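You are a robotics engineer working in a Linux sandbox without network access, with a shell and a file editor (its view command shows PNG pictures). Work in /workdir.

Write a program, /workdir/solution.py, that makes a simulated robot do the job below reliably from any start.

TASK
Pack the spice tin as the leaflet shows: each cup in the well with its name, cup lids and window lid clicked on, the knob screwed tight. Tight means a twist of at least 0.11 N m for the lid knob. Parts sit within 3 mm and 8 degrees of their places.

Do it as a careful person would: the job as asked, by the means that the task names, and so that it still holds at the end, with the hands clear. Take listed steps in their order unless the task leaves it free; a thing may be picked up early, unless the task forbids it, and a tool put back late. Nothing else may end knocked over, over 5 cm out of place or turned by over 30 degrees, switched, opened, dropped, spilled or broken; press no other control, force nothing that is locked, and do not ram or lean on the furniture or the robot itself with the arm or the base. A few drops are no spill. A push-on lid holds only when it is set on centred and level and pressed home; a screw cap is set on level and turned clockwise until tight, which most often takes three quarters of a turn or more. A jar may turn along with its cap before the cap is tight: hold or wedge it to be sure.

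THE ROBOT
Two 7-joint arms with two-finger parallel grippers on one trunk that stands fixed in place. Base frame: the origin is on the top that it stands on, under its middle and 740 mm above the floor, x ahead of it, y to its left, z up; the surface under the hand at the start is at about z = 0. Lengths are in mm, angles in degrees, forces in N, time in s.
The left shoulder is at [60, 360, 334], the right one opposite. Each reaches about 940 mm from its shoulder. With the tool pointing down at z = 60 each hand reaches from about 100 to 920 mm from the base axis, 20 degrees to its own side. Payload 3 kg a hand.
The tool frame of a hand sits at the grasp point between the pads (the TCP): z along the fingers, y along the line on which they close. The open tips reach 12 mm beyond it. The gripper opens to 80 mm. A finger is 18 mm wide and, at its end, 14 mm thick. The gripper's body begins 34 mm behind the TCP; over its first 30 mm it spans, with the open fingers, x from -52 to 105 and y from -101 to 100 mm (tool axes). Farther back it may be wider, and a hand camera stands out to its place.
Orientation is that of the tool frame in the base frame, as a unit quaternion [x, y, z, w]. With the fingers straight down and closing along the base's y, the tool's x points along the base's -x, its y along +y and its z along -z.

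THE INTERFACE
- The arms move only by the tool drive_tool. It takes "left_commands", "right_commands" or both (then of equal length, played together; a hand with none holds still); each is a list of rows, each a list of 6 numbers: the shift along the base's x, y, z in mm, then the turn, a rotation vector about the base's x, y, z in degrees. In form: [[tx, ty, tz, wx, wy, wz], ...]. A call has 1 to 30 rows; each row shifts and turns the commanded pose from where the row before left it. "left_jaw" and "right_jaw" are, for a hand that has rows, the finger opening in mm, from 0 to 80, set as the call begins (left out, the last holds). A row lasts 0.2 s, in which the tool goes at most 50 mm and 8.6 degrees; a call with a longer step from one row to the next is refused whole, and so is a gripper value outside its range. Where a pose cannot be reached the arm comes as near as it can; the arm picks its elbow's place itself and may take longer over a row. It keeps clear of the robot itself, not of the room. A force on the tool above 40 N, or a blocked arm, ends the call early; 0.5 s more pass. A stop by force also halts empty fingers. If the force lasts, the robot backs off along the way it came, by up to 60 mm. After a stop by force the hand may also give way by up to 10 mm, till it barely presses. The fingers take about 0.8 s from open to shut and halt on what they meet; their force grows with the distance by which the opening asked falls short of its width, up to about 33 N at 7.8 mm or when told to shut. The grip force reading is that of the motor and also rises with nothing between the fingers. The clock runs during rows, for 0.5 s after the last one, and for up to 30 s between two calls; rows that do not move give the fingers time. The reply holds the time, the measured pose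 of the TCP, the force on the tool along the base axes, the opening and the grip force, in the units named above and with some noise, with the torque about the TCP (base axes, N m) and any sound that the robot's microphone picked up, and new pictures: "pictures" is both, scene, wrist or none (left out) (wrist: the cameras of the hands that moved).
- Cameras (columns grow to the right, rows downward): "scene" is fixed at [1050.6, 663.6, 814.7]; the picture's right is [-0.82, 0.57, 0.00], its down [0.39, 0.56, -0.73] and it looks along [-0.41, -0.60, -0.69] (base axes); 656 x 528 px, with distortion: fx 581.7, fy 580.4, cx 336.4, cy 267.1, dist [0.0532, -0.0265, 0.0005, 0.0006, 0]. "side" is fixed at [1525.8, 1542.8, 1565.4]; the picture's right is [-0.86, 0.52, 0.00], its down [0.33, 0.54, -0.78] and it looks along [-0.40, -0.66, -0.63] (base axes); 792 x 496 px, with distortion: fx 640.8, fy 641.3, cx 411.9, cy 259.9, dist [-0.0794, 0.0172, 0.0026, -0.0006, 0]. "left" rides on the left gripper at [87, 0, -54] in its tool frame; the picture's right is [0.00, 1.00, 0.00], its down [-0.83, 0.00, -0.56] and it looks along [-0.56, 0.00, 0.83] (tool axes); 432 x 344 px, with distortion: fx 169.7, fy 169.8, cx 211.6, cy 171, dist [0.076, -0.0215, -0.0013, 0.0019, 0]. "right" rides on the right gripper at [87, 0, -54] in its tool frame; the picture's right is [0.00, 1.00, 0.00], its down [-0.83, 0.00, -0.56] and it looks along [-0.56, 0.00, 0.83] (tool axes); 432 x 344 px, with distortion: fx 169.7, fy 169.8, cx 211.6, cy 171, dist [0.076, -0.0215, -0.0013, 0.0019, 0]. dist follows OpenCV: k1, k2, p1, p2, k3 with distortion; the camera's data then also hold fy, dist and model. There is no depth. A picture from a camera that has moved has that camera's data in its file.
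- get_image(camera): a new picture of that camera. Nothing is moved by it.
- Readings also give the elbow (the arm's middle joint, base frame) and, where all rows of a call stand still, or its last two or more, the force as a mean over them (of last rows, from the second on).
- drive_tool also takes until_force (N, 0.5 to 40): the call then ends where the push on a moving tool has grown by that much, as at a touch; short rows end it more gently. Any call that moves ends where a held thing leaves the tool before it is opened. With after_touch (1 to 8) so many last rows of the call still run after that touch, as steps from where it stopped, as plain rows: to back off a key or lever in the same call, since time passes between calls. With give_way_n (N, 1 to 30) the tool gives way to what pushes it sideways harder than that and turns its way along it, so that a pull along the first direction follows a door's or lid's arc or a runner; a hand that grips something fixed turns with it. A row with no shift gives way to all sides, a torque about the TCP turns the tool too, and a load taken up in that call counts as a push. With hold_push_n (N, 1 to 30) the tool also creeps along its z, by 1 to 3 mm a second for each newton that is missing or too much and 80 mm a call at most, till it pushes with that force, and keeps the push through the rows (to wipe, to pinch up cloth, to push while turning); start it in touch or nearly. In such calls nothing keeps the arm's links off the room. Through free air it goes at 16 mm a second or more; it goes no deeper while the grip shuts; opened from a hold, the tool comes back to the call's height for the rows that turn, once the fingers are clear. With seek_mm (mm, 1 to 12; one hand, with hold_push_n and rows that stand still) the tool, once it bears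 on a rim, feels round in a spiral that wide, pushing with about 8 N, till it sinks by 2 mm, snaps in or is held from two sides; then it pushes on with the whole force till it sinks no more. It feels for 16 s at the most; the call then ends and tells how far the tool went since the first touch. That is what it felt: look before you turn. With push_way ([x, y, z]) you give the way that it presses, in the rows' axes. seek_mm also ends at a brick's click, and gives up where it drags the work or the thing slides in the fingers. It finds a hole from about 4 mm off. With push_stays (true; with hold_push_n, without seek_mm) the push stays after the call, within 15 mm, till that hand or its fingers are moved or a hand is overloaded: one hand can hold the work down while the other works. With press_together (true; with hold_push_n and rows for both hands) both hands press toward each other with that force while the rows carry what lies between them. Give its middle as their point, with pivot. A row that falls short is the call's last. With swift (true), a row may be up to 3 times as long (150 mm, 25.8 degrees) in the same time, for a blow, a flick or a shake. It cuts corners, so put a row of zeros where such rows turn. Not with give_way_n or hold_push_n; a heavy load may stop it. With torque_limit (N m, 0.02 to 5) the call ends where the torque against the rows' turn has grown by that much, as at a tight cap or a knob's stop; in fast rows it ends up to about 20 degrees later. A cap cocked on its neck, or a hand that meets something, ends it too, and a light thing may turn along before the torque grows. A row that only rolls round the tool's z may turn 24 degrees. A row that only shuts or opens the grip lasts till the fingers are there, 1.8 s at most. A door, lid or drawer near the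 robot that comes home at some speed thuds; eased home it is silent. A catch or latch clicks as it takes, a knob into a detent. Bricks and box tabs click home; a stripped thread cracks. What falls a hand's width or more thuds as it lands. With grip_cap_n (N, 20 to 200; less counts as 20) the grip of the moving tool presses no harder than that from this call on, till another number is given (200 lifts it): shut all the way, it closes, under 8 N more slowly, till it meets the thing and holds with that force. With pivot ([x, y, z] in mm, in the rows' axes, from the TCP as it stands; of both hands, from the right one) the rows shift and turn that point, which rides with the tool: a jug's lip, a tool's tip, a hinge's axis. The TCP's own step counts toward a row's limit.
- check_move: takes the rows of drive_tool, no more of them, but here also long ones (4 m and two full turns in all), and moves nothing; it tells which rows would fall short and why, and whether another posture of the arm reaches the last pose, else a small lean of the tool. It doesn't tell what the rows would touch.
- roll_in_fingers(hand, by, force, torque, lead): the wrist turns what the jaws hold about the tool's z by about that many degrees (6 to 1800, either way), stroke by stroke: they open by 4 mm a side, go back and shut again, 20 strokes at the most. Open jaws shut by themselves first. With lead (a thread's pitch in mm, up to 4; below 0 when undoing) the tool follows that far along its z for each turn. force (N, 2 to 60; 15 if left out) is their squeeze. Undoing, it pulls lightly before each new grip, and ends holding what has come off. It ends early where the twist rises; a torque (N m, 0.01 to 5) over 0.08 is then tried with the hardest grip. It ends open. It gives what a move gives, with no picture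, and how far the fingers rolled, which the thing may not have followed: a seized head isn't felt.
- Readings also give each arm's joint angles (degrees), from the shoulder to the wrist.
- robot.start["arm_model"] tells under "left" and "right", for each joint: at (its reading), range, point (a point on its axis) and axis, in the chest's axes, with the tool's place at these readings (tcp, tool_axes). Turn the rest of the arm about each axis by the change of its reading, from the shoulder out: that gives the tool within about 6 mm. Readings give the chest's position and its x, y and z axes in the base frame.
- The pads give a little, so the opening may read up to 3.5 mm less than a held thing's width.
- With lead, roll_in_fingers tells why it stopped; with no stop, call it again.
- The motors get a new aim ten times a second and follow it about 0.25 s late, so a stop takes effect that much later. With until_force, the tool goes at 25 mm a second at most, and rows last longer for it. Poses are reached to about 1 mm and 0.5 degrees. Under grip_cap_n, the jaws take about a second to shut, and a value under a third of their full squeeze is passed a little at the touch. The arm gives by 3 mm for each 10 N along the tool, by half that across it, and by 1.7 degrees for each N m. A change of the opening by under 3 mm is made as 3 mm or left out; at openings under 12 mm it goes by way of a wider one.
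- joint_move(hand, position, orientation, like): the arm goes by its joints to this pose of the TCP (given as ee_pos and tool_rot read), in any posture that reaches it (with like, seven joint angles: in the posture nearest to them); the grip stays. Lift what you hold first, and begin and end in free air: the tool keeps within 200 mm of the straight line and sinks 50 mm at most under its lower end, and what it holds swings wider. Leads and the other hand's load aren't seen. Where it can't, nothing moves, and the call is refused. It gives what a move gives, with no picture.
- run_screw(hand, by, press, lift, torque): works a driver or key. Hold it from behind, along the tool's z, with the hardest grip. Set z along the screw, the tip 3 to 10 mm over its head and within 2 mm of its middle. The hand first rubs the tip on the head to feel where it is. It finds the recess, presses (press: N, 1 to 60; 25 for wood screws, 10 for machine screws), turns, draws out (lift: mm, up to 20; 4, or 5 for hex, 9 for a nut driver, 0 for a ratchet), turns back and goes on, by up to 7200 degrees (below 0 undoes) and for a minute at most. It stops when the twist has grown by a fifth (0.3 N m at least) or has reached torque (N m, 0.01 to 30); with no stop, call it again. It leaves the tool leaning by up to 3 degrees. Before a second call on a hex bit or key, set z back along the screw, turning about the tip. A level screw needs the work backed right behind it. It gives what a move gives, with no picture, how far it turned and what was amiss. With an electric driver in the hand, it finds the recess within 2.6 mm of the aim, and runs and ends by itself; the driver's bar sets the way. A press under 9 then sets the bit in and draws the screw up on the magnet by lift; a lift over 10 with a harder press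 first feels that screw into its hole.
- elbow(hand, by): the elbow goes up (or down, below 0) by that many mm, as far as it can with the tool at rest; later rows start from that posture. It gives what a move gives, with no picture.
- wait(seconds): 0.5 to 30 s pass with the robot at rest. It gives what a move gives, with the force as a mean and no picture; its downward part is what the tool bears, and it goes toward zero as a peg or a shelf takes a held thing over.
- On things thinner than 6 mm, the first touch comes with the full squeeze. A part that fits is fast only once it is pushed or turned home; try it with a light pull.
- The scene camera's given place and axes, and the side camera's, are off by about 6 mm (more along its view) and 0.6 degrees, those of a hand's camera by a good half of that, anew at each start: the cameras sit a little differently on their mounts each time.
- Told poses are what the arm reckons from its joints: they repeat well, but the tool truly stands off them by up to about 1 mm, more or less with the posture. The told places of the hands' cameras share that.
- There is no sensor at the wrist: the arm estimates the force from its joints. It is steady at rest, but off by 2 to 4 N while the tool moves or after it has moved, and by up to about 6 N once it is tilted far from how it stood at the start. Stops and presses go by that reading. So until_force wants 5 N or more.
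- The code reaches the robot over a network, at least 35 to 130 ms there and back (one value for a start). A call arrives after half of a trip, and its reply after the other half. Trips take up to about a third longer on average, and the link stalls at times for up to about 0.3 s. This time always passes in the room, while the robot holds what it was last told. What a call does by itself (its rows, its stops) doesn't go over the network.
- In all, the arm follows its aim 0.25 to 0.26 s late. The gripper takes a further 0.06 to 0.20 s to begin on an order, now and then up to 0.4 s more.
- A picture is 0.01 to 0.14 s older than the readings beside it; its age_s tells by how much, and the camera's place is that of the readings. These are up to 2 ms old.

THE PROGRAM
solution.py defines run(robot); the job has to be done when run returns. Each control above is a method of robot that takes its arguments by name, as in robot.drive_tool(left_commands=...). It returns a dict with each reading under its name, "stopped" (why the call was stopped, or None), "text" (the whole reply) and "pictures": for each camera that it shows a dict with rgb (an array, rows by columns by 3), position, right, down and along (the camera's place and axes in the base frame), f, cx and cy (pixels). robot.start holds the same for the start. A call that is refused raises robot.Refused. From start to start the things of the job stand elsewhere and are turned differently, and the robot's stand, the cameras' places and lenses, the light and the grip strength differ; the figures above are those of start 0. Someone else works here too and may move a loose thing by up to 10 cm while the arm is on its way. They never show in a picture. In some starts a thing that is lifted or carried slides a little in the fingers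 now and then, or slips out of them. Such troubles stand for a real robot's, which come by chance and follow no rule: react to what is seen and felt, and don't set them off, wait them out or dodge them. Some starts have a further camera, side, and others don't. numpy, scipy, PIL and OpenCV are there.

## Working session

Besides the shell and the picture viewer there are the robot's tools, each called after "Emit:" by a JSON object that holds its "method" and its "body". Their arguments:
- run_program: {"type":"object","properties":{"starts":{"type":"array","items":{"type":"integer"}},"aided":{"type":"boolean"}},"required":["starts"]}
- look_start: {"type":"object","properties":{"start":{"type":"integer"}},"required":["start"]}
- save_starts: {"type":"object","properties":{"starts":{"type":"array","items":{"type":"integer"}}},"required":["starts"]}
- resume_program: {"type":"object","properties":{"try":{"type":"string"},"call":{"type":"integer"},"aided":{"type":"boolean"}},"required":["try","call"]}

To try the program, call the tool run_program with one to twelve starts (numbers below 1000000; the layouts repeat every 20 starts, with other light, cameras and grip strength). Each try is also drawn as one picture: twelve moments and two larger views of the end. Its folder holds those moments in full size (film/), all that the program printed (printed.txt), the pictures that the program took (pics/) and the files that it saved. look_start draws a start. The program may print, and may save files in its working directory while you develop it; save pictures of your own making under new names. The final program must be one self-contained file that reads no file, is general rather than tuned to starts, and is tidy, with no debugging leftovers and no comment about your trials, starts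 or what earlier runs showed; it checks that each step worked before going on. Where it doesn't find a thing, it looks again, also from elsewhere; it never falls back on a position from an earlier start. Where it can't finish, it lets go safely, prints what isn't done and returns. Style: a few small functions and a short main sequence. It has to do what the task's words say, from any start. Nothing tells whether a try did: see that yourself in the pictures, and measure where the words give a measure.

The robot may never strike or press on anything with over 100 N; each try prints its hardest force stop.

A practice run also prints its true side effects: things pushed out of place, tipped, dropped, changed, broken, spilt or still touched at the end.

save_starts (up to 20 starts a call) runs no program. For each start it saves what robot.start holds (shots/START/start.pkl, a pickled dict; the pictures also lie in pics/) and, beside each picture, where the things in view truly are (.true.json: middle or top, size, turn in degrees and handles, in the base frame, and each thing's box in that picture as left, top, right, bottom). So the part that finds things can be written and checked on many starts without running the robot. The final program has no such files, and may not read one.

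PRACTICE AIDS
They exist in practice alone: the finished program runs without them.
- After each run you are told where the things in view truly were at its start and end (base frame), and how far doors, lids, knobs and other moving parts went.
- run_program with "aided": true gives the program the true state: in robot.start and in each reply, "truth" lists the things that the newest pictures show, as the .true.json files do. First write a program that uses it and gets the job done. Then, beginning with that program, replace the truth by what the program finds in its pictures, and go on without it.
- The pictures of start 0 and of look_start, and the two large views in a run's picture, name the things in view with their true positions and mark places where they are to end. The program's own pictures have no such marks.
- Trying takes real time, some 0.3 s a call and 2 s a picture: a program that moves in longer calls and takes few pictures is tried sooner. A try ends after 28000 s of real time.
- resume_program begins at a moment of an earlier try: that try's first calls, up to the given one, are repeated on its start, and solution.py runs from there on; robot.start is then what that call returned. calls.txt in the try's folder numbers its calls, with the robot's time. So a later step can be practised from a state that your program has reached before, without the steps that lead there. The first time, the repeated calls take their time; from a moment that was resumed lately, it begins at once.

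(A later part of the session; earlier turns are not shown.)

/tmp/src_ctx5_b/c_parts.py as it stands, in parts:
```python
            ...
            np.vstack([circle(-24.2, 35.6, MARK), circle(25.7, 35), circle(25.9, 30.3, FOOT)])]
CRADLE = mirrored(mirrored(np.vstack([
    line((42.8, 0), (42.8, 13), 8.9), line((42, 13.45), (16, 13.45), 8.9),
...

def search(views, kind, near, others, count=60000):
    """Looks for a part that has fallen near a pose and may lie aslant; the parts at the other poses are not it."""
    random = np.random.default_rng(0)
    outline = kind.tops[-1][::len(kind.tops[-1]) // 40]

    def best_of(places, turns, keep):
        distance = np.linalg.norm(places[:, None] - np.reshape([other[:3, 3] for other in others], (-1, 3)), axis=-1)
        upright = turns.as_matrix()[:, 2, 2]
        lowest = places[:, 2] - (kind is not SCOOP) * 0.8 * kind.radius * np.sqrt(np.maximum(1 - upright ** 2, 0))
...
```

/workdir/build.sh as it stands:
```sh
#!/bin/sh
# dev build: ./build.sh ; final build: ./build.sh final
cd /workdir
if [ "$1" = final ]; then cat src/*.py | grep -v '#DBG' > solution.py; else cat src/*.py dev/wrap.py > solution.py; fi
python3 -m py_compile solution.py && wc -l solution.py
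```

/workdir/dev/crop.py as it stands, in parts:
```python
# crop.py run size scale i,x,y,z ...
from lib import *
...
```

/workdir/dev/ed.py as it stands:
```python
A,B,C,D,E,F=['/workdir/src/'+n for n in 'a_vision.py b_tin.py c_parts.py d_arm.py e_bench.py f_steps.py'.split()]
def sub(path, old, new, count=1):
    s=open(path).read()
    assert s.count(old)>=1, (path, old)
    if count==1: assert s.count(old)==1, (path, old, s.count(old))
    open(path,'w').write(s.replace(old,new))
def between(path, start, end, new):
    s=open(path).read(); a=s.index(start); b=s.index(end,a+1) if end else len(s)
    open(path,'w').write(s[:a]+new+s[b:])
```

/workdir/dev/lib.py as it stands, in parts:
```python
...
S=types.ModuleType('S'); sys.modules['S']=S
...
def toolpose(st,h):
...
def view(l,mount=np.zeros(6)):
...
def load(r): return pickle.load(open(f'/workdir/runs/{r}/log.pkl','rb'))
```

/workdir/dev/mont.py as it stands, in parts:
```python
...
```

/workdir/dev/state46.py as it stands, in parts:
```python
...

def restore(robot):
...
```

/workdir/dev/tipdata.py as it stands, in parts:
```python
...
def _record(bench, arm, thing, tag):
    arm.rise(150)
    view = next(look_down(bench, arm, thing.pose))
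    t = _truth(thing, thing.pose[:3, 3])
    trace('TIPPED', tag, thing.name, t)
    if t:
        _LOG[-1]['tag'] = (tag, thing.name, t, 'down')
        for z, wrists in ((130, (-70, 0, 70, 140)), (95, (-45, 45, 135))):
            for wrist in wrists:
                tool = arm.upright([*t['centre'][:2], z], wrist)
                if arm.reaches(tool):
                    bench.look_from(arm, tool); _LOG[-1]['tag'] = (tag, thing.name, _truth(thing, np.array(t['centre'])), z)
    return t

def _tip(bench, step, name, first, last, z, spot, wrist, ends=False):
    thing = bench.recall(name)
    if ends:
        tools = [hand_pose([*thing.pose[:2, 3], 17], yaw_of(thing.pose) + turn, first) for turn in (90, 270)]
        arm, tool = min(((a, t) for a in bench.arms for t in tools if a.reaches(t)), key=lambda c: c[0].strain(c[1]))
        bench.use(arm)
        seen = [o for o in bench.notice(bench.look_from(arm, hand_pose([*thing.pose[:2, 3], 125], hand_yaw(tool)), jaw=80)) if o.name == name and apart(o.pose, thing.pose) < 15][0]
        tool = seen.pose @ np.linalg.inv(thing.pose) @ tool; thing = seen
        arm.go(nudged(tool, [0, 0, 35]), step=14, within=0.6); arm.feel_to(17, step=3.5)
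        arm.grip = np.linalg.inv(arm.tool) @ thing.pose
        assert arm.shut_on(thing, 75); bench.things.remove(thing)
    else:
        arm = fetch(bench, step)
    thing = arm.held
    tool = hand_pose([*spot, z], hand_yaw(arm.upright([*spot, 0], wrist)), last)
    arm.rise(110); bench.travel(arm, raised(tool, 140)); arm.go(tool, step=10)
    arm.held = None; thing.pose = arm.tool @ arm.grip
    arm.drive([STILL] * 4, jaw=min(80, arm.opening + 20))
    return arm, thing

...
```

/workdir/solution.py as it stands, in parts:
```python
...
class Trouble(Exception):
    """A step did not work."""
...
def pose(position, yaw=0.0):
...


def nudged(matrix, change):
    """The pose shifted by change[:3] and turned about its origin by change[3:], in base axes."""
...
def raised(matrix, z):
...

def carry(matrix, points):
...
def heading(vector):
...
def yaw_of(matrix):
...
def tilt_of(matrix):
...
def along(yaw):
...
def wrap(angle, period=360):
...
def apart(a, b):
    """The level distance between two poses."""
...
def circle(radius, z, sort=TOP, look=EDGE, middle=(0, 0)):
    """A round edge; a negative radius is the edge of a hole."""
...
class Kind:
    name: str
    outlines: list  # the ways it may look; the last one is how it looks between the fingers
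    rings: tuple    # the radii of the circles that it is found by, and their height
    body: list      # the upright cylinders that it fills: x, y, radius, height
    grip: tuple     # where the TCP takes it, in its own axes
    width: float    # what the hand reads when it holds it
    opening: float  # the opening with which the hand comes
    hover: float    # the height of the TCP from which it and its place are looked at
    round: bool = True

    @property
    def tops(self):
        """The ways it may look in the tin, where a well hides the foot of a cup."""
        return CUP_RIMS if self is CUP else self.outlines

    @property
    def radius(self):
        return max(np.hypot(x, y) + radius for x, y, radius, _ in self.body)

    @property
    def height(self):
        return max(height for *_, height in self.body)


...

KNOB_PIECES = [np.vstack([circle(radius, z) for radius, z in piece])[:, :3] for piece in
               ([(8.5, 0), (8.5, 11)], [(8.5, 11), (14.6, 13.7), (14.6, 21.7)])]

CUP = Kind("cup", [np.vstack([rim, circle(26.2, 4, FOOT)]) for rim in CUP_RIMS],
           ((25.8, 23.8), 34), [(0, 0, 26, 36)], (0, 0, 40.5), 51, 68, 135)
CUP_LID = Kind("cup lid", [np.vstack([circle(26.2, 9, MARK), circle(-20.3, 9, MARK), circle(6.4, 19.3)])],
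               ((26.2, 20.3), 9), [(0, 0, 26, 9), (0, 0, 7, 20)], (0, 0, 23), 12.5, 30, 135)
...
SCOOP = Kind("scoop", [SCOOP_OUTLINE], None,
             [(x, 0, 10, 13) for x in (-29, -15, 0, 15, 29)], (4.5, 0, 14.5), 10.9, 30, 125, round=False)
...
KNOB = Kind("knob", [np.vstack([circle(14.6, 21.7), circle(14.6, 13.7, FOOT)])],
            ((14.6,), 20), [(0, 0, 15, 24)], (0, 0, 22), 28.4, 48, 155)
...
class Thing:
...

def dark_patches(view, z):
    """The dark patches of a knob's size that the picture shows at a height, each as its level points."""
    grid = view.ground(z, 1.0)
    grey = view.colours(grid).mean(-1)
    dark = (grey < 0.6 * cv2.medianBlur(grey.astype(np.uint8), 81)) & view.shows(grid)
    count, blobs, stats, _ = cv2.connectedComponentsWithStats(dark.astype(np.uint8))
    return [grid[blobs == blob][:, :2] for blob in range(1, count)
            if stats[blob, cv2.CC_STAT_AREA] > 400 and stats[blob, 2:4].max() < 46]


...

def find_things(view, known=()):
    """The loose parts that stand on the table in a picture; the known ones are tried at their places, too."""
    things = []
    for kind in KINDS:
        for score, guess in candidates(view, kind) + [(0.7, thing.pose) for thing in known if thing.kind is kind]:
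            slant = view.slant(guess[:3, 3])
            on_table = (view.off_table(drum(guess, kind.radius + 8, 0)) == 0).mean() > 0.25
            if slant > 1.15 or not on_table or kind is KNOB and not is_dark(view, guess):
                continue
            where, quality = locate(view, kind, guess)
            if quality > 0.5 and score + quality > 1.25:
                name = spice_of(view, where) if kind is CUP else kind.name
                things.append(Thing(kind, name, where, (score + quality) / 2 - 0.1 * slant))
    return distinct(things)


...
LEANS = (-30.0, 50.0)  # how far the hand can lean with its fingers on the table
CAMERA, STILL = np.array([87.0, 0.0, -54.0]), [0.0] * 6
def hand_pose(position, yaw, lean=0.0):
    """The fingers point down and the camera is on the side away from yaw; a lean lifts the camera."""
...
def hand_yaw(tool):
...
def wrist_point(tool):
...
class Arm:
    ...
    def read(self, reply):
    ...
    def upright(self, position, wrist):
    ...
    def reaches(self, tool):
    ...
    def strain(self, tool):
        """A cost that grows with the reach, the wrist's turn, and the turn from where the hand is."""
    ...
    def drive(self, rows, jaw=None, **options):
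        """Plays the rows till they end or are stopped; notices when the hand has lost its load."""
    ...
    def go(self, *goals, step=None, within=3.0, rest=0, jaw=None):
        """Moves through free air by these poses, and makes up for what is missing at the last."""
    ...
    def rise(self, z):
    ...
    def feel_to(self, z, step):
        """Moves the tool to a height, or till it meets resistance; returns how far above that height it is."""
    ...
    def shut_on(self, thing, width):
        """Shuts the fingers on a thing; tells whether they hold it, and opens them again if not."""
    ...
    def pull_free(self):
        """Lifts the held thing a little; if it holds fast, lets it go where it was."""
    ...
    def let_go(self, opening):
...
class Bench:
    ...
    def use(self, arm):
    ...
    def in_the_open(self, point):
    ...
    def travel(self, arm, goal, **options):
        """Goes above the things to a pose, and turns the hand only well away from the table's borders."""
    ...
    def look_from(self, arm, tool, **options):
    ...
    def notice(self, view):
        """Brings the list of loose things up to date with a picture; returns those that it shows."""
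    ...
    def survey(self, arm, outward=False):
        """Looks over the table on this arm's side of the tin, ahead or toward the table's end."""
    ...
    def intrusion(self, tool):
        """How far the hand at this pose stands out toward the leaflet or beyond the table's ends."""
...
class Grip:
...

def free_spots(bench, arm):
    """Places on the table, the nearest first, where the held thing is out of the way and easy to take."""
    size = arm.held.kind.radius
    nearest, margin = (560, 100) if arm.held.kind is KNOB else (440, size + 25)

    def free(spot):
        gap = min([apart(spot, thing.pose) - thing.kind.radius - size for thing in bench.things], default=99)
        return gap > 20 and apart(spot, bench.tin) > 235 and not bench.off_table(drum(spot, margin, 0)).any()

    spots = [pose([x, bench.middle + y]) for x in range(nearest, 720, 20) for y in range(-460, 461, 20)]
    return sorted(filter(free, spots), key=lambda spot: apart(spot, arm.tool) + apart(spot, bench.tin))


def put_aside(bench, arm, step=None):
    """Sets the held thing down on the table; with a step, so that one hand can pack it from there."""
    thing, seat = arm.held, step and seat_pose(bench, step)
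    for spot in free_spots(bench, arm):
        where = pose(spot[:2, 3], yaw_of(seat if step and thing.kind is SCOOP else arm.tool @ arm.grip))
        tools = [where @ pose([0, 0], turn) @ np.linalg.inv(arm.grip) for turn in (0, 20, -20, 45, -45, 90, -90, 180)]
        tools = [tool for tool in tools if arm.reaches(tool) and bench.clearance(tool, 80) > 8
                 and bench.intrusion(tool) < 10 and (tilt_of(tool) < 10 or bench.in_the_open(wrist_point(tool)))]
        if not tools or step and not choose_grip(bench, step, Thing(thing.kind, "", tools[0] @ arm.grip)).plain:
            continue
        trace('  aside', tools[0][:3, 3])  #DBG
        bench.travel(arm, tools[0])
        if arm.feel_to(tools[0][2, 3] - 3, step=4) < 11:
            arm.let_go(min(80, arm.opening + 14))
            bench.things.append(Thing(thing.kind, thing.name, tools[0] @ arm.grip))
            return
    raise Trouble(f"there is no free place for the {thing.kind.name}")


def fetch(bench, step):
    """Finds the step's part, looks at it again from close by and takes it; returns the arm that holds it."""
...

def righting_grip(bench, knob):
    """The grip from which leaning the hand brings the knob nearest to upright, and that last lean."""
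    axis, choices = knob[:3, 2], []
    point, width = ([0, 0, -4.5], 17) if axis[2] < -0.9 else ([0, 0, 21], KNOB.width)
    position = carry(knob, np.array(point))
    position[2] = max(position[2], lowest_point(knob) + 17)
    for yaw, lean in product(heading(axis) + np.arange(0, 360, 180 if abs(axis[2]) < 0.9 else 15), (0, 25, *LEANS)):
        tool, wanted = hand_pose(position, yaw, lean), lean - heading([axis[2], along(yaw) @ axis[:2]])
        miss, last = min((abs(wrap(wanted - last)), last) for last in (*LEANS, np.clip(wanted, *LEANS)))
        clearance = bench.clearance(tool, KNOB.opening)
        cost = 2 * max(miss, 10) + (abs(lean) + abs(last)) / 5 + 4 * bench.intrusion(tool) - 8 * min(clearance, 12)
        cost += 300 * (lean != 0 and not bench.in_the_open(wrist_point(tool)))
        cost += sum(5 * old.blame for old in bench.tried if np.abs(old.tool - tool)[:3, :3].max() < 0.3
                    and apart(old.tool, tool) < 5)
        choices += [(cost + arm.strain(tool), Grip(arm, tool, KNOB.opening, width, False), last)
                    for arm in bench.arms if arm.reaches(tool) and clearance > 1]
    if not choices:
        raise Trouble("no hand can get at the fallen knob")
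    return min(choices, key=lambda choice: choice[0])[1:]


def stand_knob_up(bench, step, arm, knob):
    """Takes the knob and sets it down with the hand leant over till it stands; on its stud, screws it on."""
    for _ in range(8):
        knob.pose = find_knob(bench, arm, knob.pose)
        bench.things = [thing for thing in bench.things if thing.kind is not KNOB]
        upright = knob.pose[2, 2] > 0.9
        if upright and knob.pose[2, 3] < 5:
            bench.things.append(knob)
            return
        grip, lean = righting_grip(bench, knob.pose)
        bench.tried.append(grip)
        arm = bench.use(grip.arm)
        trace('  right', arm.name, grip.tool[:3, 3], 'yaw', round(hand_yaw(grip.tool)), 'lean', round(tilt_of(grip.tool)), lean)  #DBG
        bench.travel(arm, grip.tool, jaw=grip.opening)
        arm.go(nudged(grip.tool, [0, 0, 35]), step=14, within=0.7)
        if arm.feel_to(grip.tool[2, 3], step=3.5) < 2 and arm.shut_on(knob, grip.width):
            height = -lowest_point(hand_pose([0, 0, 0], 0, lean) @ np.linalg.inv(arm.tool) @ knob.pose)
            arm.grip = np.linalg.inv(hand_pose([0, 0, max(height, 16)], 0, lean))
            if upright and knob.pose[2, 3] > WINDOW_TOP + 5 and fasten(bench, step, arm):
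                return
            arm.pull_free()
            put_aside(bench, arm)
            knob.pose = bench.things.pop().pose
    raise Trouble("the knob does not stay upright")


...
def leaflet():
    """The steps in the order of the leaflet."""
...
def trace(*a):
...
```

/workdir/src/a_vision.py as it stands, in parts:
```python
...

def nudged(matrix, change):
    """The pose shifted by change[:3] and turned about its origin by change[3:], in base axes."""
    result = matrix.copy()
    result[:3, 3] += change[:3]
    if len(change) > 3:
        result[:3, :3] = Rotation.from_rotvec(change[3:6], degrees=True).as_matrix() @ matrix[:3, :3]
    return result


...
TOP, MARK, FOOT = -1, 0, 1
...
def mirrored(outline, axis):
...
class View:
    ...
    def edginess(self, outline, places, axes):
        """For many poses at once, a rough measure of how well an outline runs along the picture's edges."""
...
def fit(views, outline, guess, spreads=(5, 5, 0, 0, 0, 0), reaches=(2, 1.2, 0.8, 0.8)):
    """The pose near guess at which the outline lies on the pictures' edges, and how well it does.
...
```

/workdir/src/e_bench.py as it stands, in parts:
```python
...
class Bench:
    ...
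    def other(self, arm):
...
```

```bash
cd /workdir/dev && cat > t.py <<'E'
from ed import *
sub(C, '''    round: bool = True

    @property
    def tops''', '''    round: bool = True

    @property
    def tops''')
between(C, 'KNOB_PIECES = ', 'CUP = Kind', '')
between(C, 'def dark_patches', 'def find_things', '')
s=open(C).read()
s+='''

# ---------------------------------------------------------------- parts that have tipped over

def turned_piece(*edges):
    return np.vstack([circle(radius, z) for radius, z in edges])[:, :3]


def block(*sides):
    return np.array(list(product(*sides)))


# For each small part: the convex pieces that it is made of, and the tilts about its x axis at which it may rest.
SHAPES = {
    CUP: ([turned_piece((24, 0), (26.2, 4), (26, 36))], (0, 65, 90, 115, 180)),
    CUP_LID: ([turned_piece((26.2, 0), (26.2, 9)), turned_piece((6.4, 9), (6.4, 19.3))], (0, 75, 90, 152, 180)),
    SCOOP: ([block((-38, -10), (-8.8, 8.8), (0, 13)), block((-10, 37.5), (-5.8, 5.8), (0, 12.3))], (0, 90, 180, 270)),
    KNOB: ([turned_piece((8.5, 0), (8.5, 11)), turned_piece((8.5, 11), (14.6, 13.7), (14.6, 21.7))], (0, 66, 90, 180))}


def lowest_point(kind, where):
    return carry(where, np.vstack(SHAPES[kind][0]))[:, 2].min()
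'''
open(C,'w').write(s)
between(F, 'def righting_grip', 'def stand_knob_up', '''def righting_holds(thing):
    """Where the TCP may take a fallen part, with the hand's turn and lean and the width between the fingers."""
    kind, axis = thing.kind, thing.pose[:3, 2]
    height, back, width = {CUP: (18, 6, CUP.width), CUP_LID: (4.5, 6, 52), SCOOP: (6.5, 9, 75),
                           KNOB: (-4.5, 0, 17) if axis[2] < -0.9 else (21, 0, KNOB.width)}[kind]
    yaws = heading(axis) + np.arange(0, 360, 180 if abs(axis[2]) < 0.95 else 15)
    for yaw, lean in product(yaws if kind.round else yaw_of(thing.pose) + np.array([90, 270]), (0, 25, *LEANS)):
        tool = hand_pose(carry(thing.pose, np.array([0, 0, height])), yaw, lean) @ pose([0, 0, -back])
        yield raised(tool, max(tool[2, 3], lowest_point(kind, thing.pose) + 17)), lean, width


def righting_grip(bench, thing):
    """The grip from which leaning the hand brings a fallen part nearest to upright, and that last lean."""
    axis, choices = thing.pose[:3, 2], []
    for tool, lean, width in righting_holds(thing):
        wanted = lean - heading([axis[2], along(hand_yaw(tool)) @ axis[:2]])
        miss, last = min((abs(wrap(wanted - last)), last) for last in (*LEANS, np.clip(wanted, *LEANS)))
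        opening = min(80, width + 20)
        clearance = bench.clearance(tool, opening)
        cost = 2 * max(miss, 10) + (abs(lean) + abs(last)) / 5 + 4 * bench.intrusion(tool) - 8 * min(clearance, 12)
        cost += 300 * (lean != 0 and not bench.in_the_open(wrist_point(tool)))
        cost += sum(5 * old.blame for old in bench.tried if np.abs(old.tool - tool)[:3, :3].max() < 0.3
                    and apart(old.tool, tool) < 5)
        choices += [(cost + arm.strain(tool), Grip(arm, tool, opening, width, False), last)
                    for arm in bench.arms if arm.reaches(tool) and clearance > 1]
    if not choices:
        raise Trouble(f"no hand can get at the fallen {thing.kind.name}")
    return min(choices, key=lambda choice: choice[0])[1:]


def take_fallen(bench, thing):
    """Takes a fallen part; returns the arm, which reckons to hold it as it will best be set down, or None."""
    grip, lean = righting_grip(bench, thing)
    bench.tried.append(grip)
    arm = bench.use(grip.arm)
    trace('  right', arm.name, grip.tool[:3, 3], 'yaw', round(hand_yaw(grip.tool)), 'lean', round(tilt_of(grip.tool)), lean)  #DBG
    bench.travel(arm, grip.tool, jaw=grip.opening)
    arm.go(nudged(grip.tool, [0, 0, thing.kind.radius + 20]), step=14, within=0.7)
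    if arm.feel_to(grip.tool[2, 3], step=3.5) > 2 or not arm.shut_on(thing, grip.width):
        return None
    height = -lowest_point(thing.kind, hand_pose([0, 0, 0], 0, lean) @ np.linalg.inv(arm.tool) @ thing.pose)
    arm.grip = np.linalg.inv(hand_pose([0, 0, max(height, 16)], 0, lean))
    return arm


''')
sub(F, 'nearest, margin = (560, 100) if arm.held.kind is KNOB else (440, size + 25)', 'nearest, margin = (560, 100) if roomy else (440, size + 25)')
sub(F, 'def free_spots(bench, arm):', 'def free_spots(bench, arm, roomy):')
sub(F, 'for spot in free_spots(bench, arm):', 'for spot in free_spots(bench, arm, thing.kind is KNOB or tilt_of(arm.grip) > 28):')
E
python3 t.py && cd .. && python3 - <<'E'
import re
s=open('dev/tipdata.py').read()
s=s[:s.index('def _tip(')]+'''
def _tip(bench, name, fake, skip=0):
    thing = sorted([t for t in bench.things if t.name == name], key=lambda t: -t.pose[0, 3])[skip]
    arm = bench.use(bench.left if thing.pose[1, 3] > 0 else bench.right)
    thing = [o for o in bench.notice(bench.look_from(arm, arm.upright([*thing.pose[:2, 3], 125], 0), jaw=80)) if o.name == name and apart(o.pose, thing.pose) < 15][0]
    bench.things.remove(thing)
    mid = {CUP: 18, CUP_LID: 4.5, SCOOP: 6.5}[thing.kind]
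    if thing.kind.round: thing.pose = pose(thing.pose[:3, 3], fake[1])
    true = thing.pose
    thing.pose = true @ pose([0, 0, mid]) @ nudged(np.eye(4), [0, 0, 0, fake[0], 0, 0]) @ pose([0, 0, -mid])
    arm = _take(bench, thing, true)
    arm.pull_free(); put_aside(bench, arm)
    return arm, bench.things.pop()

def _take(bench, thing, true):
    global lowest_point
    real = lowest_point
    lowest_point = lambda kind, where: 0
    try: grip, lean = righting_grip(bench, thing)
    finally: lowest_point = real
    arm = bench.use(grip.arm)
    trace('  tip', arm.name, grip.tool[:3, 3], 'yaw', round(hand_yaw(grip.tool)), 'lean', round(tilt_of(grip.tool)), lean)
    bench.travel(arm, grip.tool, jaw=grip.opening)
    arm.go(nudged(grip.tool, [0, 0, thing.kind.radius + 20]), step=14, within=0.7)
    assert arm.feel_to(grip.tool[2, 3], step=3.5) < 2 and arm.shut_on(thing, grip.width)
    height = -lowest_point(thing.kind, hand_pose([0, 0, 0], 0, lean) @ np.linalg.inv(arm.tool) @ true)
    arm.grip = np.linalg.inv(hand_pose([0, 0, max(height, 16)], 0, lean))
    return arm

def _run(robot):
    bench = restore(robot); steps = {s.key: s for s in leaflet()}
    for arm in bench.arms[::-1]: bench.survey(arm)
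    for name, fake, skip in [('chilli', (90, 0), 0), ('mustard', (90, 90), 0), ('scoop', (90, 0), 0), ('salt', (90, -90), 0), ('scoop', (-90, 0), 0), ('cup lid', (90, 0), 1), ('cup lid', (90, 90), 1)]:
        try:
            arm, thing = _tip(bench, name, fake, skip)
            t = _record(bench, arm, thing, name)
            if t: bench.things.append(Thing(thing.kind, 'x', pose(t['centre'][:2])))
        except Exception as e:
            trace('ERR', name, repr(e)); _tb.print_exc()
            for a in bench.arms:
                if a.held: a.let_go(80)
    for name, off, z in (('cumin', (0, 0), 135), ('mint', (10, 20), 150)):
        try:
            arm = fetch(bench, steps[name]); thing = arm.held
            tool = hand_pose([*(bench.tin[:2, 3] + off), z], hand_yaw(arm.upright([*bench.tin[:2, 3], 0], 10)), 70)
            arm.rise(150); bench.travel(arm, tool); arm.go(tool, step=10)
            arm.held = None; thing.pose = arm.tool @ arm.grip
            arm.drive([STILL] * 4, jaw=75)
            _record(bench, arm, thing, name)
        except Exception as e:
            trace('ERR', name, repr(e)); _tb.print_exc()
'''
s=s.replace("(95, (-45, 45, 135))","(105, (-45, 45, 135))")
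open('dev/tipdata.py','w').write(s)
E
./build.sh && cat dev/state46.py dev/tipdata.py >> solution.py
```

```text
1610 solution.py
```

Emit:
{"method": "resume_program", "body": {"try": "040_start46", "call": 47, "aided": true}}

```text
start 46: the program ran to its end; ended at 480 s after 192 calls; force stops 0; side effects: none; picture: runs/041_start46/film.png
truly, at the start (base frame, mm): spice tin middle [506.0, -84.0, 41.0], turned 86.0 degrees; turmeric cup middle [688.0, -381.0, 18.0], turned 64.0 degrees; chilli cup middle [682.0, -596.0, 18.0], turned -18.0 degrees; mint cup middle [732.0, -282.0, 18.0], turned 92.0 degrees; cumin cup middle [703.0, -99.0, 18.0], turned 166.0 degrees; salt cup middle [698.0, -175.0, 18.0], turned 90.0 degrees; mustard cup middle [726.0, -487.0, 18.0], turned -175.0 degrees; rock salt cup middle [461.0, -516.0, 18.0], turned -115.0 degrees; inner lid middle [509.0, -351.0, 10.0], turned 92.0 degrees; spice scoop middle [660.0, -261.0, 7.0], turned 75.0 degrees; spice scoop middle [651.0, 27.0, 7.0], turned 91.0 degrees; cup lid middle [714.0, -9.0, 10.0], turned 119.0 degrees; cup lid middle [725.0, 85.0, 10.0], turned -50.0 degrees; cup lid middle [675.0, 170.0, 10.0], turned 88.0 degrees; cup lid middle [709.0, 251.0, 10.0], turned 80.0 degrees; cup lid middle [573.0, 413.0, 10.0], turned -69.0 degrees
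truly, at the end (base frame, mm): spice tin middle [506.0, -84.0, 41.0], turned 86.0 degrees; turmeric cup middle [688.0, -381.0, 18.0], turned 64.0 degrees; chilli cup middle [682.0, -596.0, 18.0], turned -18.0 degrees; mint cup middle [450.0, -47.0, 22.0], turned -34.0 degrees; cumin cup middle [502.0, -83.0, 30.0], turned 131.0 degrees; salt cup middle [698.0, -175.0, 18.0], turned 90.0 degrees; mustard cup middle [634.0, -468.0, 26.0], turned 89.0 degrees; rock salt cup middle [461.0, -516.0, 18.0], turned -115.0 degrees; inner lid middle [509.0, -351.0, 10.0], turned 92.0 degrees; spice scoop middle [660.0, -260.0, 7.0], turned 74.0 degrees; spice scoop middle [651.0, 27.0, 7.0], turned 91.0 degrees; cup lid middle [714.0, -8.0, 10.0], turned 118.0 degrees; cup lid middle [725.0, 85.0, 10.0], turned -50.0 degrees; cup lid middle [675.0, 170.0, 10.0], turned 88.0 degrees; cup lid middle [717.0, 262.0, 10.0], turned 137.0 degrees; cup lid middle [573.0, 413.0, 10.0], turned -69.0 degrees
ll_free(); put_aside(bench, arm)
                     ~~~~~~~~~^^^^^^^^^^^^
  File "solution.py", line 1177, in put_aside
    raise Trouble(f"there is no free place for the {thing.kind.name}")
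<run_path>.Trouble: there is no free place for the scoop
[74 p21 249s] ERR salt Trouble('no hand can get at the fallen cup')
Traceback (most recent call last):
  File "solution.py", line 1676, in _run
    arm, thing = _tip(bench, name, fake, skip)
                 ~~~~^^^^^^^^^^^^^^^^^^^^^^^^^
  File "solution.py", line 1652, in _tip
    arm = _take(bench, thing, true)
  File "solution.py", line 1660, in _take
    try: grip, lean = righting_grip(bench, thing)
                      ~~~~~~~~~~~~~^^^^^^^^^^^^^^
  File "solution.py", line 1431, in righting_grip
    raise Trouble(f"no hand can get at the fallen {thing.kind.name}")
<run_path>.Trouble: no hand can get at the fallen cup
[81 p22 264s] ERR scoop Trouble('there is no free place for the scoop')
Traceback (most recent call last):
  File "solution.py", line 1676, in _run
    arm, thing = _tip(bench, name, fake, skip)
                 ~~~~^^^^^^^^^^^^^^^^^^^^^^^^^
  File "solution.py", line 1653, in _tip
    arm.pull_free(); put_aside(bench, arm)
                     ~~~~~~~~~^^^^^^^^^^^^
  File "solution.py", line 1177, in put_aside
    raise Trouble(f"there is no free place for the {thing.kind.name}")
<run_path>.Trouble: there is no free place for the scoop
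[90 p23 282s] ERR cup lid Trouble('there is no free place for the cup lid')
Traceback (most recent call last):
  File "solution.py", line 1676, in _run
    arm, thing = _tip(bench, name, fake, skip)
                 ~~~~^^^^^^^^^^^^^^^^^^^^^^^^^
  File "solution.py", line 1653, in _tip
    arm.pull_free(); put_aside(bench, arm)
                     ~~~~~~~~~^^^^^^^^^^^^
  File "solution.py", line 1177, in put_aside
    raise Trouble(f"there is no free place for the {thing.kind.name}")
<run_path>.Trouble: there is no free place for the cup lid
[107 p25 322s] TIPPED cup lid cup lid {'name': 'cup lid', 'centre': [717.0, 262.0, 10.0], 'size': [52.0, 52.0, 20.0], 'yaw': 137.0, 'tilt': 0, 'foot_top_z': [0.0, 20.0]}
[140 p35 380s] TIPPED cumin cumin {'name': 'cumin cup', 'centre': [503.0, -85.0, 30.0], 'size': [52.0, 52.0, 36.0], 'yaw': 132.0, 'tilt': 90, 'foot_top_z': [-6.0, 66.0]}
[178 p50 453s] TIPPED mint mint {'name': 'mint cup', 'centre': [450.0, -47.0, 22.0], 'size': [52.0, 52.0, 36.0], 'yaw': -34.0, 'tilt': 0, 'foot_top_z': [4.0, 40.0]}
[192 p57 480s] END 0
```

```bash
cd /workdir && grep -v '^ \|Traceback' runs/041_start46/trace.txt | cut -c1-200
```

```text
[10 p4 109s] survey [('cup lid', array([714.,  -9.]), 0.89), ('cumin', array([704., -99.]), 0.87), ('mustard', array([ 728., -487.]), 0.87), ('inner lid', array([ 509., -352.]), 0.86), ('mint', array(
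[21 p9 130s] survey [('cup lid', array([464., 351.]), 0.93), ('cup lid', array([573., 410.]), 0.93), ('cup lid', array([723.,  84.]), 0.89), ('window lid', array([520., 161.]), 0.88), ('mustard', arra
[24 p10 137s]   tip right [ 682.3 -591.5   21.9] yaw 90 lean 50 50.0
[28 p10 149s]   width 51.0
[29 p10 151s] ERR chilli Trouble('there is no free place for the cup')
[33 p11 160s]   tip right [ 729.5 -487.2   23.2] yaw -180 lean 30 50.0
[40 p11 175s]   width 51.5
[41 p11 177s]   aside [ 640.  -461.5   32. ]
[48 p12 193s] TIPPED mustard mustard {'name': 'mustard cup', 'centre': [634.0, -468.0, 26.0], 'size': [52.0, 52.0, 36.0], 'yaw': 89.0, 'tilt': 90, 'foot_top_z': [-5.0, 56.0]}
[64 p20 225s]   tip right [ 659.7 -260.9   17. ] yaw -194 lean 0 50.0
[69 p20 239s]   width 75.0
[70 p20 241s] ERR scoop Trouble('there is no free place for the scoop')
[74 p21 249s] ERR salt Trouble('no hand can get at the fallen cup')
[76 p22 252s]   tip right [ 654.7 -259.5   17. ] yaw -20 lean 30 50.0
[80 p22 262s]   width 75.0
[81 p22 264s] ERR scoop Trouble('there is no free place for the scoop')
[85 p23 270s]   tip right [713.3  -8.6  17. ] yaw 90 lean 0 50.0
[89 p23 280s]   width 50.6
[90 p23 282s] ERR cup lid Trouble('there is no free place for the cup lid')
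[95 p24 292s]   tip left [711.  250.5  17. ] yaw -180 lean 30 50.0
[99 p24 305s]   width 50.6
[100 p24 307s]   aside [680.  258.5  32. ]
[107 p25 322s] TIPPED cup lid cup lid {'name': 'cup lid', 'centre': [717.0, 262.0, 10.0], 'size': [52.0, 52.0, 20.0], 'yaw': 137.0, 'tilt': 0, 'foot_top_z': [0.0, 20.0]}
[124 p33 357s]  fetch cumin right yaw 40 plain True [701.9 -99.2] [(array([702.7, -98.9]), 0.93)]
[127 p34 362s]   second [-0.3 -0.3] 0.0 0.85
[132 p34 366s]   take cumin [702.4 -99.1  40.5] short -0.1 [702.8 -98.8  40.4]
[133 p34 368s]   width 50.6
[140 p35 380s] TIPPED cumin cumin {'name': 'cumin cup', 'centre': [503.0, -85.0, 30.0], 'size': [52.0, 52.0, 36.0], 'yaw': 132.0, 'tilt': 90, 'foot_top_z': [-6.0, 66.0]}
[164 p47 427s] survey [('x', array([717., 262.]), 1.0), ('cup lid', array([464., 351.]), 0.93), ('cup lid', array([573., 410.]), 0.93), ('cup lid', array([715.,  -8.]), 0.89), ('cup lid', array([723.,
[166 p48 432s]  fetch mint right yaw -10 plain True [ 733.8 -281.7] [(array([ 732.2, -282.2]), 0.91)]
[169 p49 436s]   second [-0.4  0. ] 0.0 0.73
[171 p49 439s]   take mint [ 731.8 -282.2   40.5] short 0.5 [ 732.6 -282.3   41. ]
[172 p49 441s]   width 50.6
[178 p50 453s] TIPPED mint mint {'name': 'mint cup', 'centre': [450.0, -47.0, 22.0], 'size': [52.0, 52.0, 36.0], 'yaw': -34.0, 'tilt': 0, 'foot_top_z': [4.0, 40.0]}
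[192 p57 480s] END 0 
```

View /workdir/runs/041_start46/film.png

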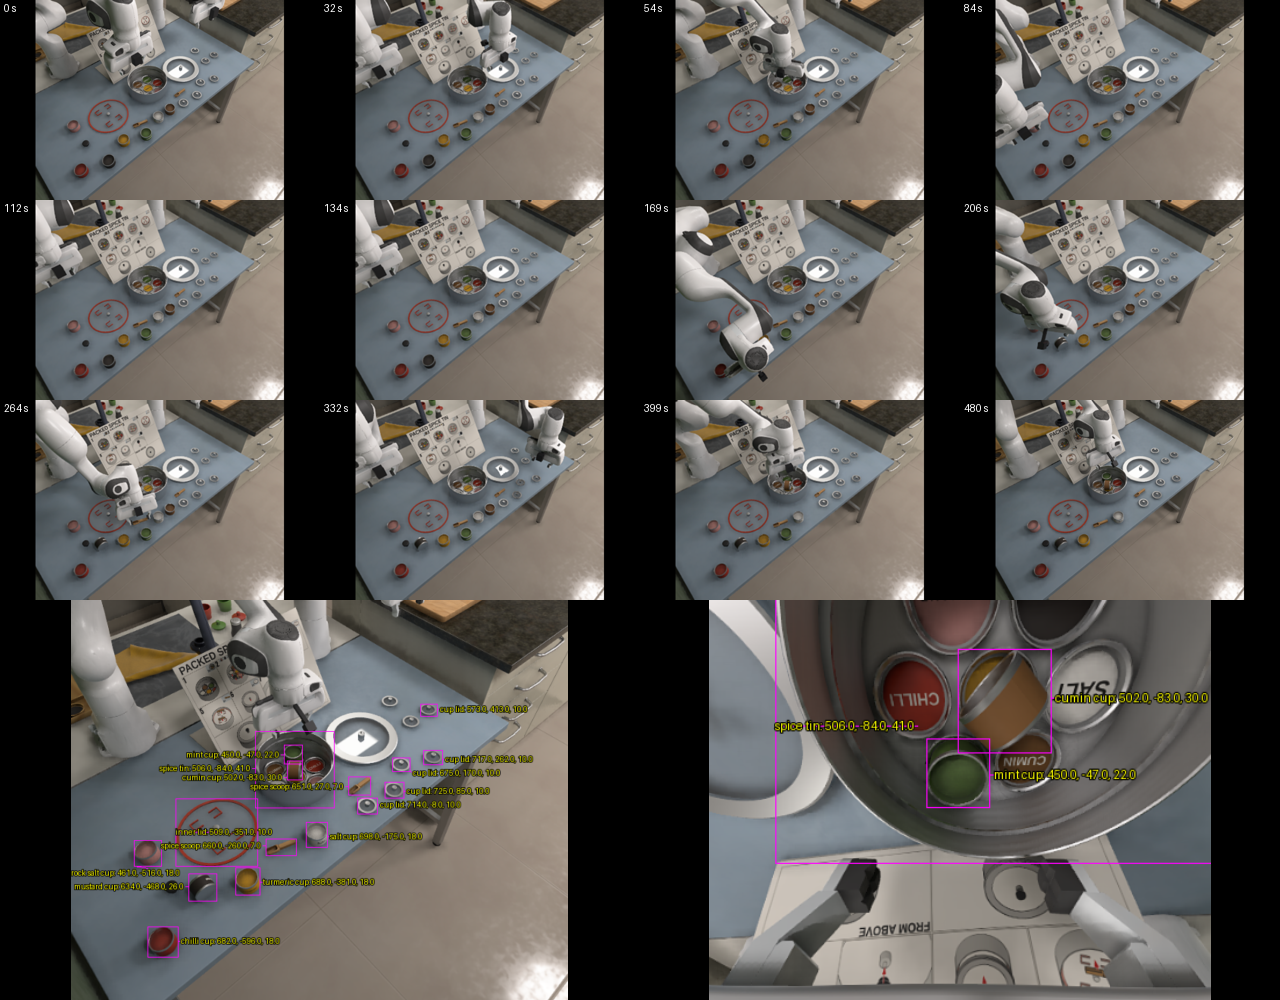

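```bash
cd /workdir && python3 dev/crop.py 041_start46 110 3.2 13,634,-468,26 14,634,-468,26 15,634,-468,26 16,634,-468,26 36,503,-85,30 37,503,-85,30 38,503,-85,30 39,503,-85,30 51,503,-85,30 52,503,-85,30 53,503,-85,30 54,503,-85,30; python3 - <<'E'
import sys; sys.path.insert(0,'dev')
from lib import *
L=load('041_start46')
for i,l in enumerate(L):
    if l['tag']: print(i,l['tag'][0],l['tag'][3],l['tag'][2] and (l['tag'][2]['centre'],l['tag'][2]['tilt']), round(S.hand_yaw(toolpose(l['state'],l['cam']))))
E
```

```text
12 mustard down ([634.0, -468.0, 26.0], 90) -10
13 mustard 130 ([634.0, -468.0, 26.0], 90) -80
14 mustard 130 ([634.0, -468.0, 26.0], 90) -11
15 mustard 130 ([634.0, -468.0, 26.0], 90) 59
16 mustard 130 ([634.0, -468.0, 26.0], 90) -231
17 mustard 105 ([634.0, -468.0, 26.0], 90) -55
18 mustard 105 ([634.0, -468.0, 26.0], 90) 34
19 mustard 105 ([634.0, -468.0, 26.0], 90) -236
25 cup lid down ([717.0, 262.0, 10.0], 0) -9
26 cup lid 130 ([717.0, 262.0, 10.0], 0) 61
27 cup lid 130 ([717.0, 262.0, 10.0], 0) -8
28 cup lid 130 ([717.0, 262.0, 10.0], 0) -78
29 cup lid 130 ([717.0, 262.0, 10.0], 0) -148
30 cup lid 105 ([717.0, 262.0, 10.0], 0) 36
31 cup lid 105 ([717.0, 262.0, 10.0], 0) -53
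32 cup lid 105 ([717.0, 262.0, 10.0], 0) -144
35 cumin down ([503.0, -85.0, 30.0], 90) 31
36 cumin 130 ([503.0, -85.0, 30.0], 90) -38
37 cumin 130 ([503.0, -85.0, 30.0], 90) 32
38 cumin 130 ([503.0, -85.0, 30.0], 90) -258
39 cumin 130 ([503.0, -85.0, 30.0], 90) -188
40 cumin 105 ([503.0, -85.0, 30.0], 90) -13
41 cumin 105 ([503.0, -85.0, 30.0], 90) 77
42 cumin 105 ([503.0, -85.0, 30.0], 90) -193
50 mint down ([450.0, -47.0, 22.0], 0) 32
51 mint 130 ([450.0, -47.0, 22.0], 0) -31
52 mint 130 ([450.0, -47.0, 22.0], 0) 39
53 mint 130 ([450.0, -47.0, 22.0], 0) -251
54 mint 130 ([450.0, -47.0, 22.0], 0) -181
55 mint 105 ([450.0, -47.0, 22.0], 0) -6
56 mint 105 ([450.0, -47.0, 22.0], 0) 84
57 mint 105 ([450.0, -47.0, 22.0], 0) -186
```

View /workdir/dev/m1.png

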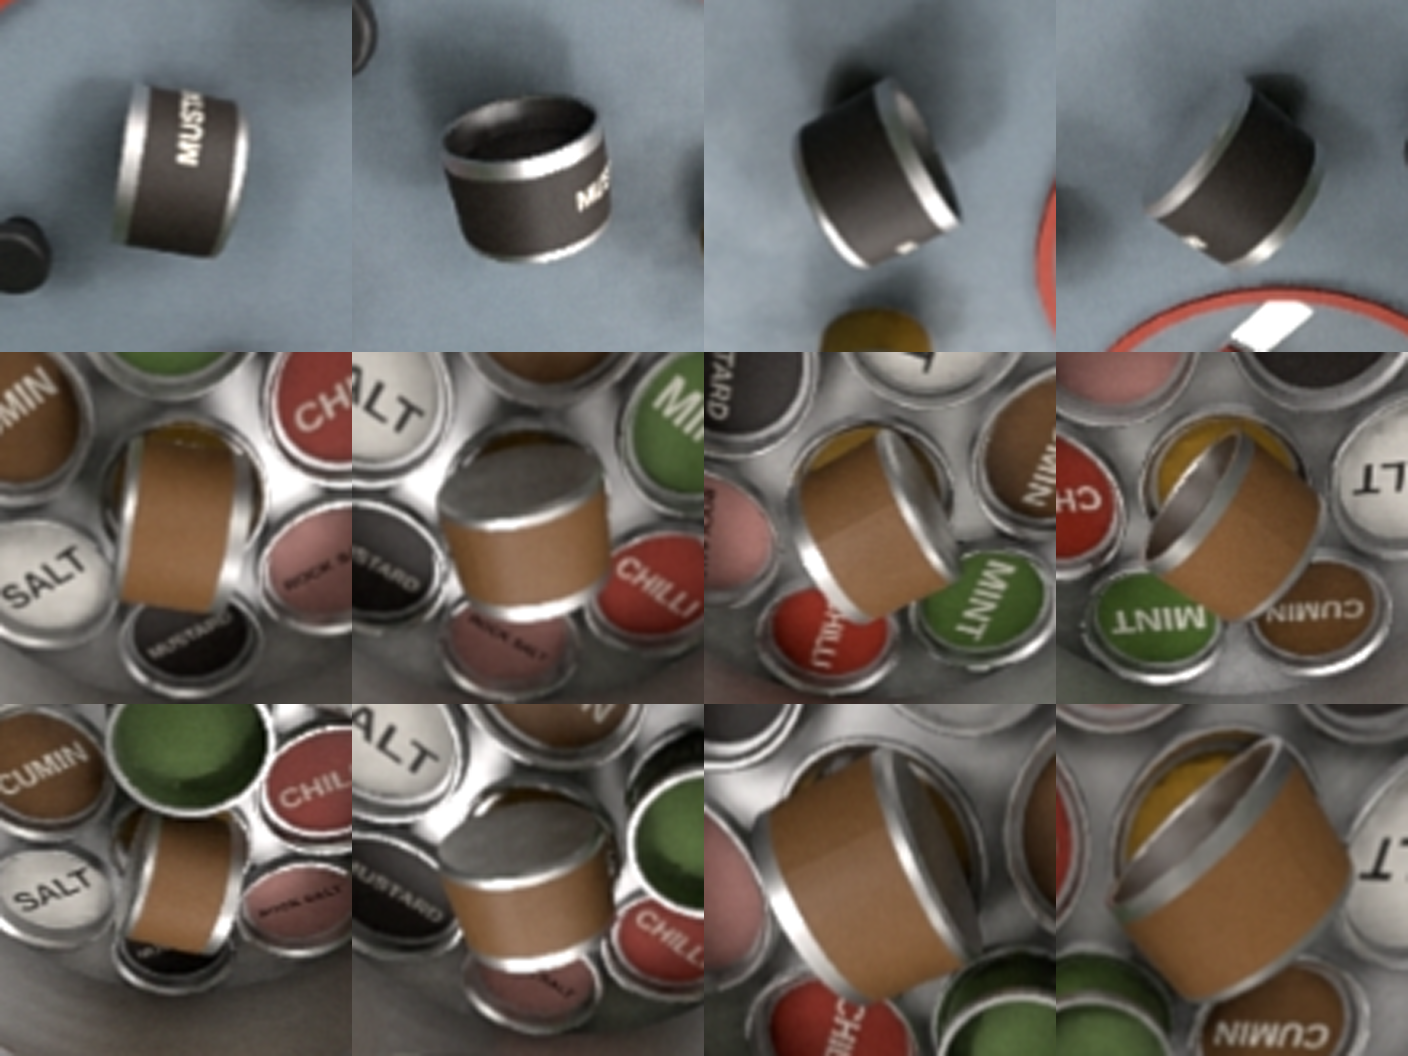

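```bash
cd /workdir/dev && cat > t.py <<'E'
from ed import *
between(C, 'def search(', 'def find_things', '''def search(views, kind, near, others, lying=False, count=60000):
    """Looks near a pose for a part that may be aslant, or for a cup on its side; the other poses are not it."""
    random = np.random.default_rng(0)
    outlines = [CUP_ON_SIDE] if lying else kind.tops
    outline = outlines[-1][::len(outlines[-1]) // (60 if lying else 40)]

    def best_of(places, turns, keep):
        distance = np.linalg.norm(places[:, None] - np.reshape([other[:3, 3] for other in others], (-1, 3)), axis=-1)
        upright = turns.as_matrix()[:, 2, 2]
        lowest = places[:, 2] - (kind is not SCOOP) * 0.8 * kind.radius * np.sqrt(np.maximum(1 - upright ** 2, 0))
        possible = (distance.min(1, initial=99) > 14) & (lowest > -3) & (np.abs(upright) < 0.75 if lying else upright > 0.7)
        places, turns = places[possible], turns[possible]
        order = np.argsort(-sum(view.edginess(outline, places, turns.as_matrix()) for view in views))[:keep]
        return places[order], turns[order]

    def drawn():
        places = np.c_[random.normal(near[:2, 3], 35, (count, 2)), random.uniform(-2, 95, count)]
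        tilts = 85 * lying + random.normal(0, 1, count) * random.choice([3, 11, 25], count)
        spins = random.uniform(0, 360, (count, 2))
        return places, Rotation.from_euler("zxz", np.c_[spins[:, 0], tilts, spins[:, 1]], degrees=True)

    found = [near]
    for _ in range(8):
        places, turns = best_of(*drawn(), 150)
        for spread in (4, 3, 2, 1.5, 1, 0.7):
            picks = np.arange(40 * len(places)) % len(places)
            shakes = random.normal(0, spread, (len(picks), 6)) * (np.arange(len(picks)) >= len(places))[:, None]
            twists = Rotation.from_rotvec(shakes[:, 3:] / kind.radius)
            places, turns = best_of(places[picks] + shakes[:, :3], twists * turns[picks], 100)
        found.append(nudged(pose(places[0]), [0, 0, 0, *turns[0].as_rotvec(degrees=True)]))
    if lying:
        found = found[1:] + [where @ rolled([0, 0, 34.3], 180) for where in found[1:]]
    return [fit(views, outlines[0], guess, (4,4,4,6,6,0)) for guess in found]


''')
sub(A, '''def nudged(matrix''', '''def rolled(position, tilt):
    return nudged(pose(position), [0, 0, 0, tilt, 0, 0])


def nudged(matrix''')
sub(C, 'CRADLE = mirrored(', '''CUP_ON_SIDE = np.vstack([circle(radius, z, FOOT) for radius, z in ((25.2, 0.3), (26.2, 4), (26, 30.3), (25.6, 35.8))])
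CRADLE = mirrored(''')
E
python3 t.py; cat > t2.py <<'E'
from lib import *
L=load('041_start46'); M=load('040_start46')
for LL,idx,c in ((L,(13,14,15),(634,-468,26)),(L,(14,15,16),(634,-468,26)),(M,(47,48,49),(701,-183,31)),(L,(36,37,38),(503,-85,30)),(L,(37,38,39),(503,-85,30)),(L,(51,52,53),(503,-85,30))):
    V=[view(LL[i],LL[i]['mount']) for i in idx]; t=time.time()
    R=S.search(V,S.CUP,S.pose([c[0]+25,c[1]-20]),[],lying=True)
    print(idx,c,round(time.time()-t))
    for w,q in sorted(R,key=lambda r:-r[1])[:10]: print('   ',S.carry(w,np.array([0,0,18.])),w[:3,2],round(q,2))
E
cd .. && python3 dev/t2.py
```

```text
(13, 14, 15) (634, -468, 26) 24
    [ 683.3  -383.29   27.5 ] [-0.68 -0.35  0.64] 0.56
    [ 683.65 -382.78   26.8 ] [-0.7  -0.3   0.64] 0.55
    [ 683.91 -382.61   27.04] [-0.68 -0.28  0.68] 0.51
    [ 684.99 -381.57   25.62] [ 0.69  0.33 -0.65] 0.5
    [ 683.74 -382.69   27.47] [-0.68 -0.28  0.68] 0.49
    [ 686.05 -382.11   24.99] [ 0.7   0.28 -0.66] 0.49
    [ 687.42 -382.46   23.8 ] [-0.71 -0.29  0.65] 0.48
    [ 686.28 -382.21   24.93] [ 0.69  0.29 -0.66] 0.48
    [ 686.62 -382.17   24.53] [ 0.69  0.29 -0.66] 0.48
    [ 686.34 -382.4    25.01] [ 0.69  0.29 -0.67] 0.46
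(14, 15, 16) (634, -468, 26) 26
    [ 633.66 -468.15   26.12] [1.   0.   0.02] 0.24
    [ 633.82 -468.65   28.69] [-1.   -0.03  0.08] 0.24
    [ 633.63 -468.29   27.08] [-1.   -0.01  0.02] 0.23
    [ 633.76 -468.43   28.22] [-1.   -0.02  0.09] 0.23
    [ 634.66 -468.31   26.58] [1.   0.   0.02] 0.23
    [ 633.27 -468.65   28.91] [-0.99 -0.03  0.11] 0.23
    [ 637.19 -468.05   26.19] [ 1.    0.02 -0.07] 0.22
    [ 629.25 -468.71   28.12] [-1.   -0.02  0.  ] 0.21
    [ 637.63 -468.07   25.92] [ 1.   -0.   -0.08] 0.21
    [ 633.2  -468.36   26.81] [-1.   -0.02  0.03] 0.21
(47, 48, 49) (701, -183, 31) 24
    [ 701.2  -182.44   29.72] [-0.39  0.82  0.43] 0.56
    [ 701.21 -182.48   29.66] [-0.38  0.82  0.42] 0.55
    [ 701.17 -182.47   29.75] [-0.39  0.82  0.42] 0.55
    [ 701.25 -182.52   29.6 ] [-0.38  0.82  0.42] 0.55
    [ 701.12 -182.4    29.86] [-0.39  0.82  0.42] 0.55
    [ 701.11 -182.38   29.9 ] [-0.39  0.82  0.43] 0.54
    [ 701.19 -182.46   29.74] [-0.39  0.82  0.42] 0.54
    [ 701.14 -182.43   29.79] [-0.39  0.82  0.42] 0.54
    [ 701.53 -183.95   30.07] [ 0.38 -0.84 -0.4 ] 0.53
    [ 701.62 -184.05   29.93] [ 0.38 -0.84 -0.39] 0.52
(36, 37, 38) (503, -85, 30) 22
    [565.29 -54.19   5.24] [-0.63 -0.36  0.69] 0.61
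    [566.57 -54.03   3.99] [ 0.65  0.33 -0.69] 0.58
    [568.18 -53.87   1.91] [-0.63 -0.32  0.71] 0.56
    [567.2  -53.99   3.27] [ 0.64  0.32 -0.7 ] 0.55
    [ 499.38 -151.1     0.6 ] [-0.33  0.59  0.74] 0.53
    [ 499.62 -151.02    0.57] [-0.33  0.59  0.74] 0.53
    [ 497.99 -149.      3.36] [-0.31  0.6   0.74] 0.51
    [ 494.89 -145.75   12.72] [-0.29  0.62  0.73] 0.48
    [ 498.74 -151.73    0.03] [ 0.43 -0.5  -0.75] 0.48
    [ 499.88 -151.71   -0.23] [ 0.31 -0.58 -0.75] 0.46
(37, 38, 39) (503, -85, 30) 24
    [ 448.79 -113.62   10.11] [0.72 0.1  0.69] 0.57
    [511.5  -14.69   1.49] [ 0.15 -0.67  0.72] 0.55
    [507.66 -20.24   7.95] [ 0.13 -0.69  0.71] 0.53
    [ 445.72 -112.7     2.1 ] [0.71 0.07 0.71] 0.52
    [ 448.9  -113.26   10.06] [-0.7  -0.07 -0.71] 0.52
    [ 445.57 -113.42    6.38] [-0.7  -0.04 -0.71] 0.52
    [513.07 -17.25   5.78] [ 0.14 -0.67  0.73] 0.52
    [512.75 -16.57   4.53] [ 0.13 -0.68  0.72] 0.52
    [563.29 -58.06   9.32] [-0.64 -0.37  0.67] 0.52
    [ 446.34 -113.03    6.95] [0.68 0.04 0.74] 0.51
(51, 52, 53) (503, -85, 30) 26
    [ 496.71 -145.22    9.31] [-0.62  0.2   0.75] 0.59
    [ 498.06 -145.86    7.79] [ 0.61 -0.22 -0.76] 0.57
    [ 497.79 -146.      7.95] [-0.61  0.22  0.76] 0.56
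    [ 496.7  -145.07    9.43] [ 0.61 -0.23 -0.76] 0.55
    [442.72 -36.17  12.48] [-0.44  0.43 -0.79] 0.48
    [565.93 -52.33   3.67] [-0.57 -0.31  0.76] 0.46
    [567.3  -51.8    2.17] [ 0.58  0.3  -0.76] 0.46
    [460.2  -54.59  13.66] [-0.5   0.44  0.74] 0.44
    [460.4  -55.19  12.99] [ 0.47 -0.46 -0.75] 0.44
    [442.66 -36.33  12.24] [ 0.44 -0.45  0.78] 0.42main:224: RuntimeWarning: invalid value encountered in divide
```

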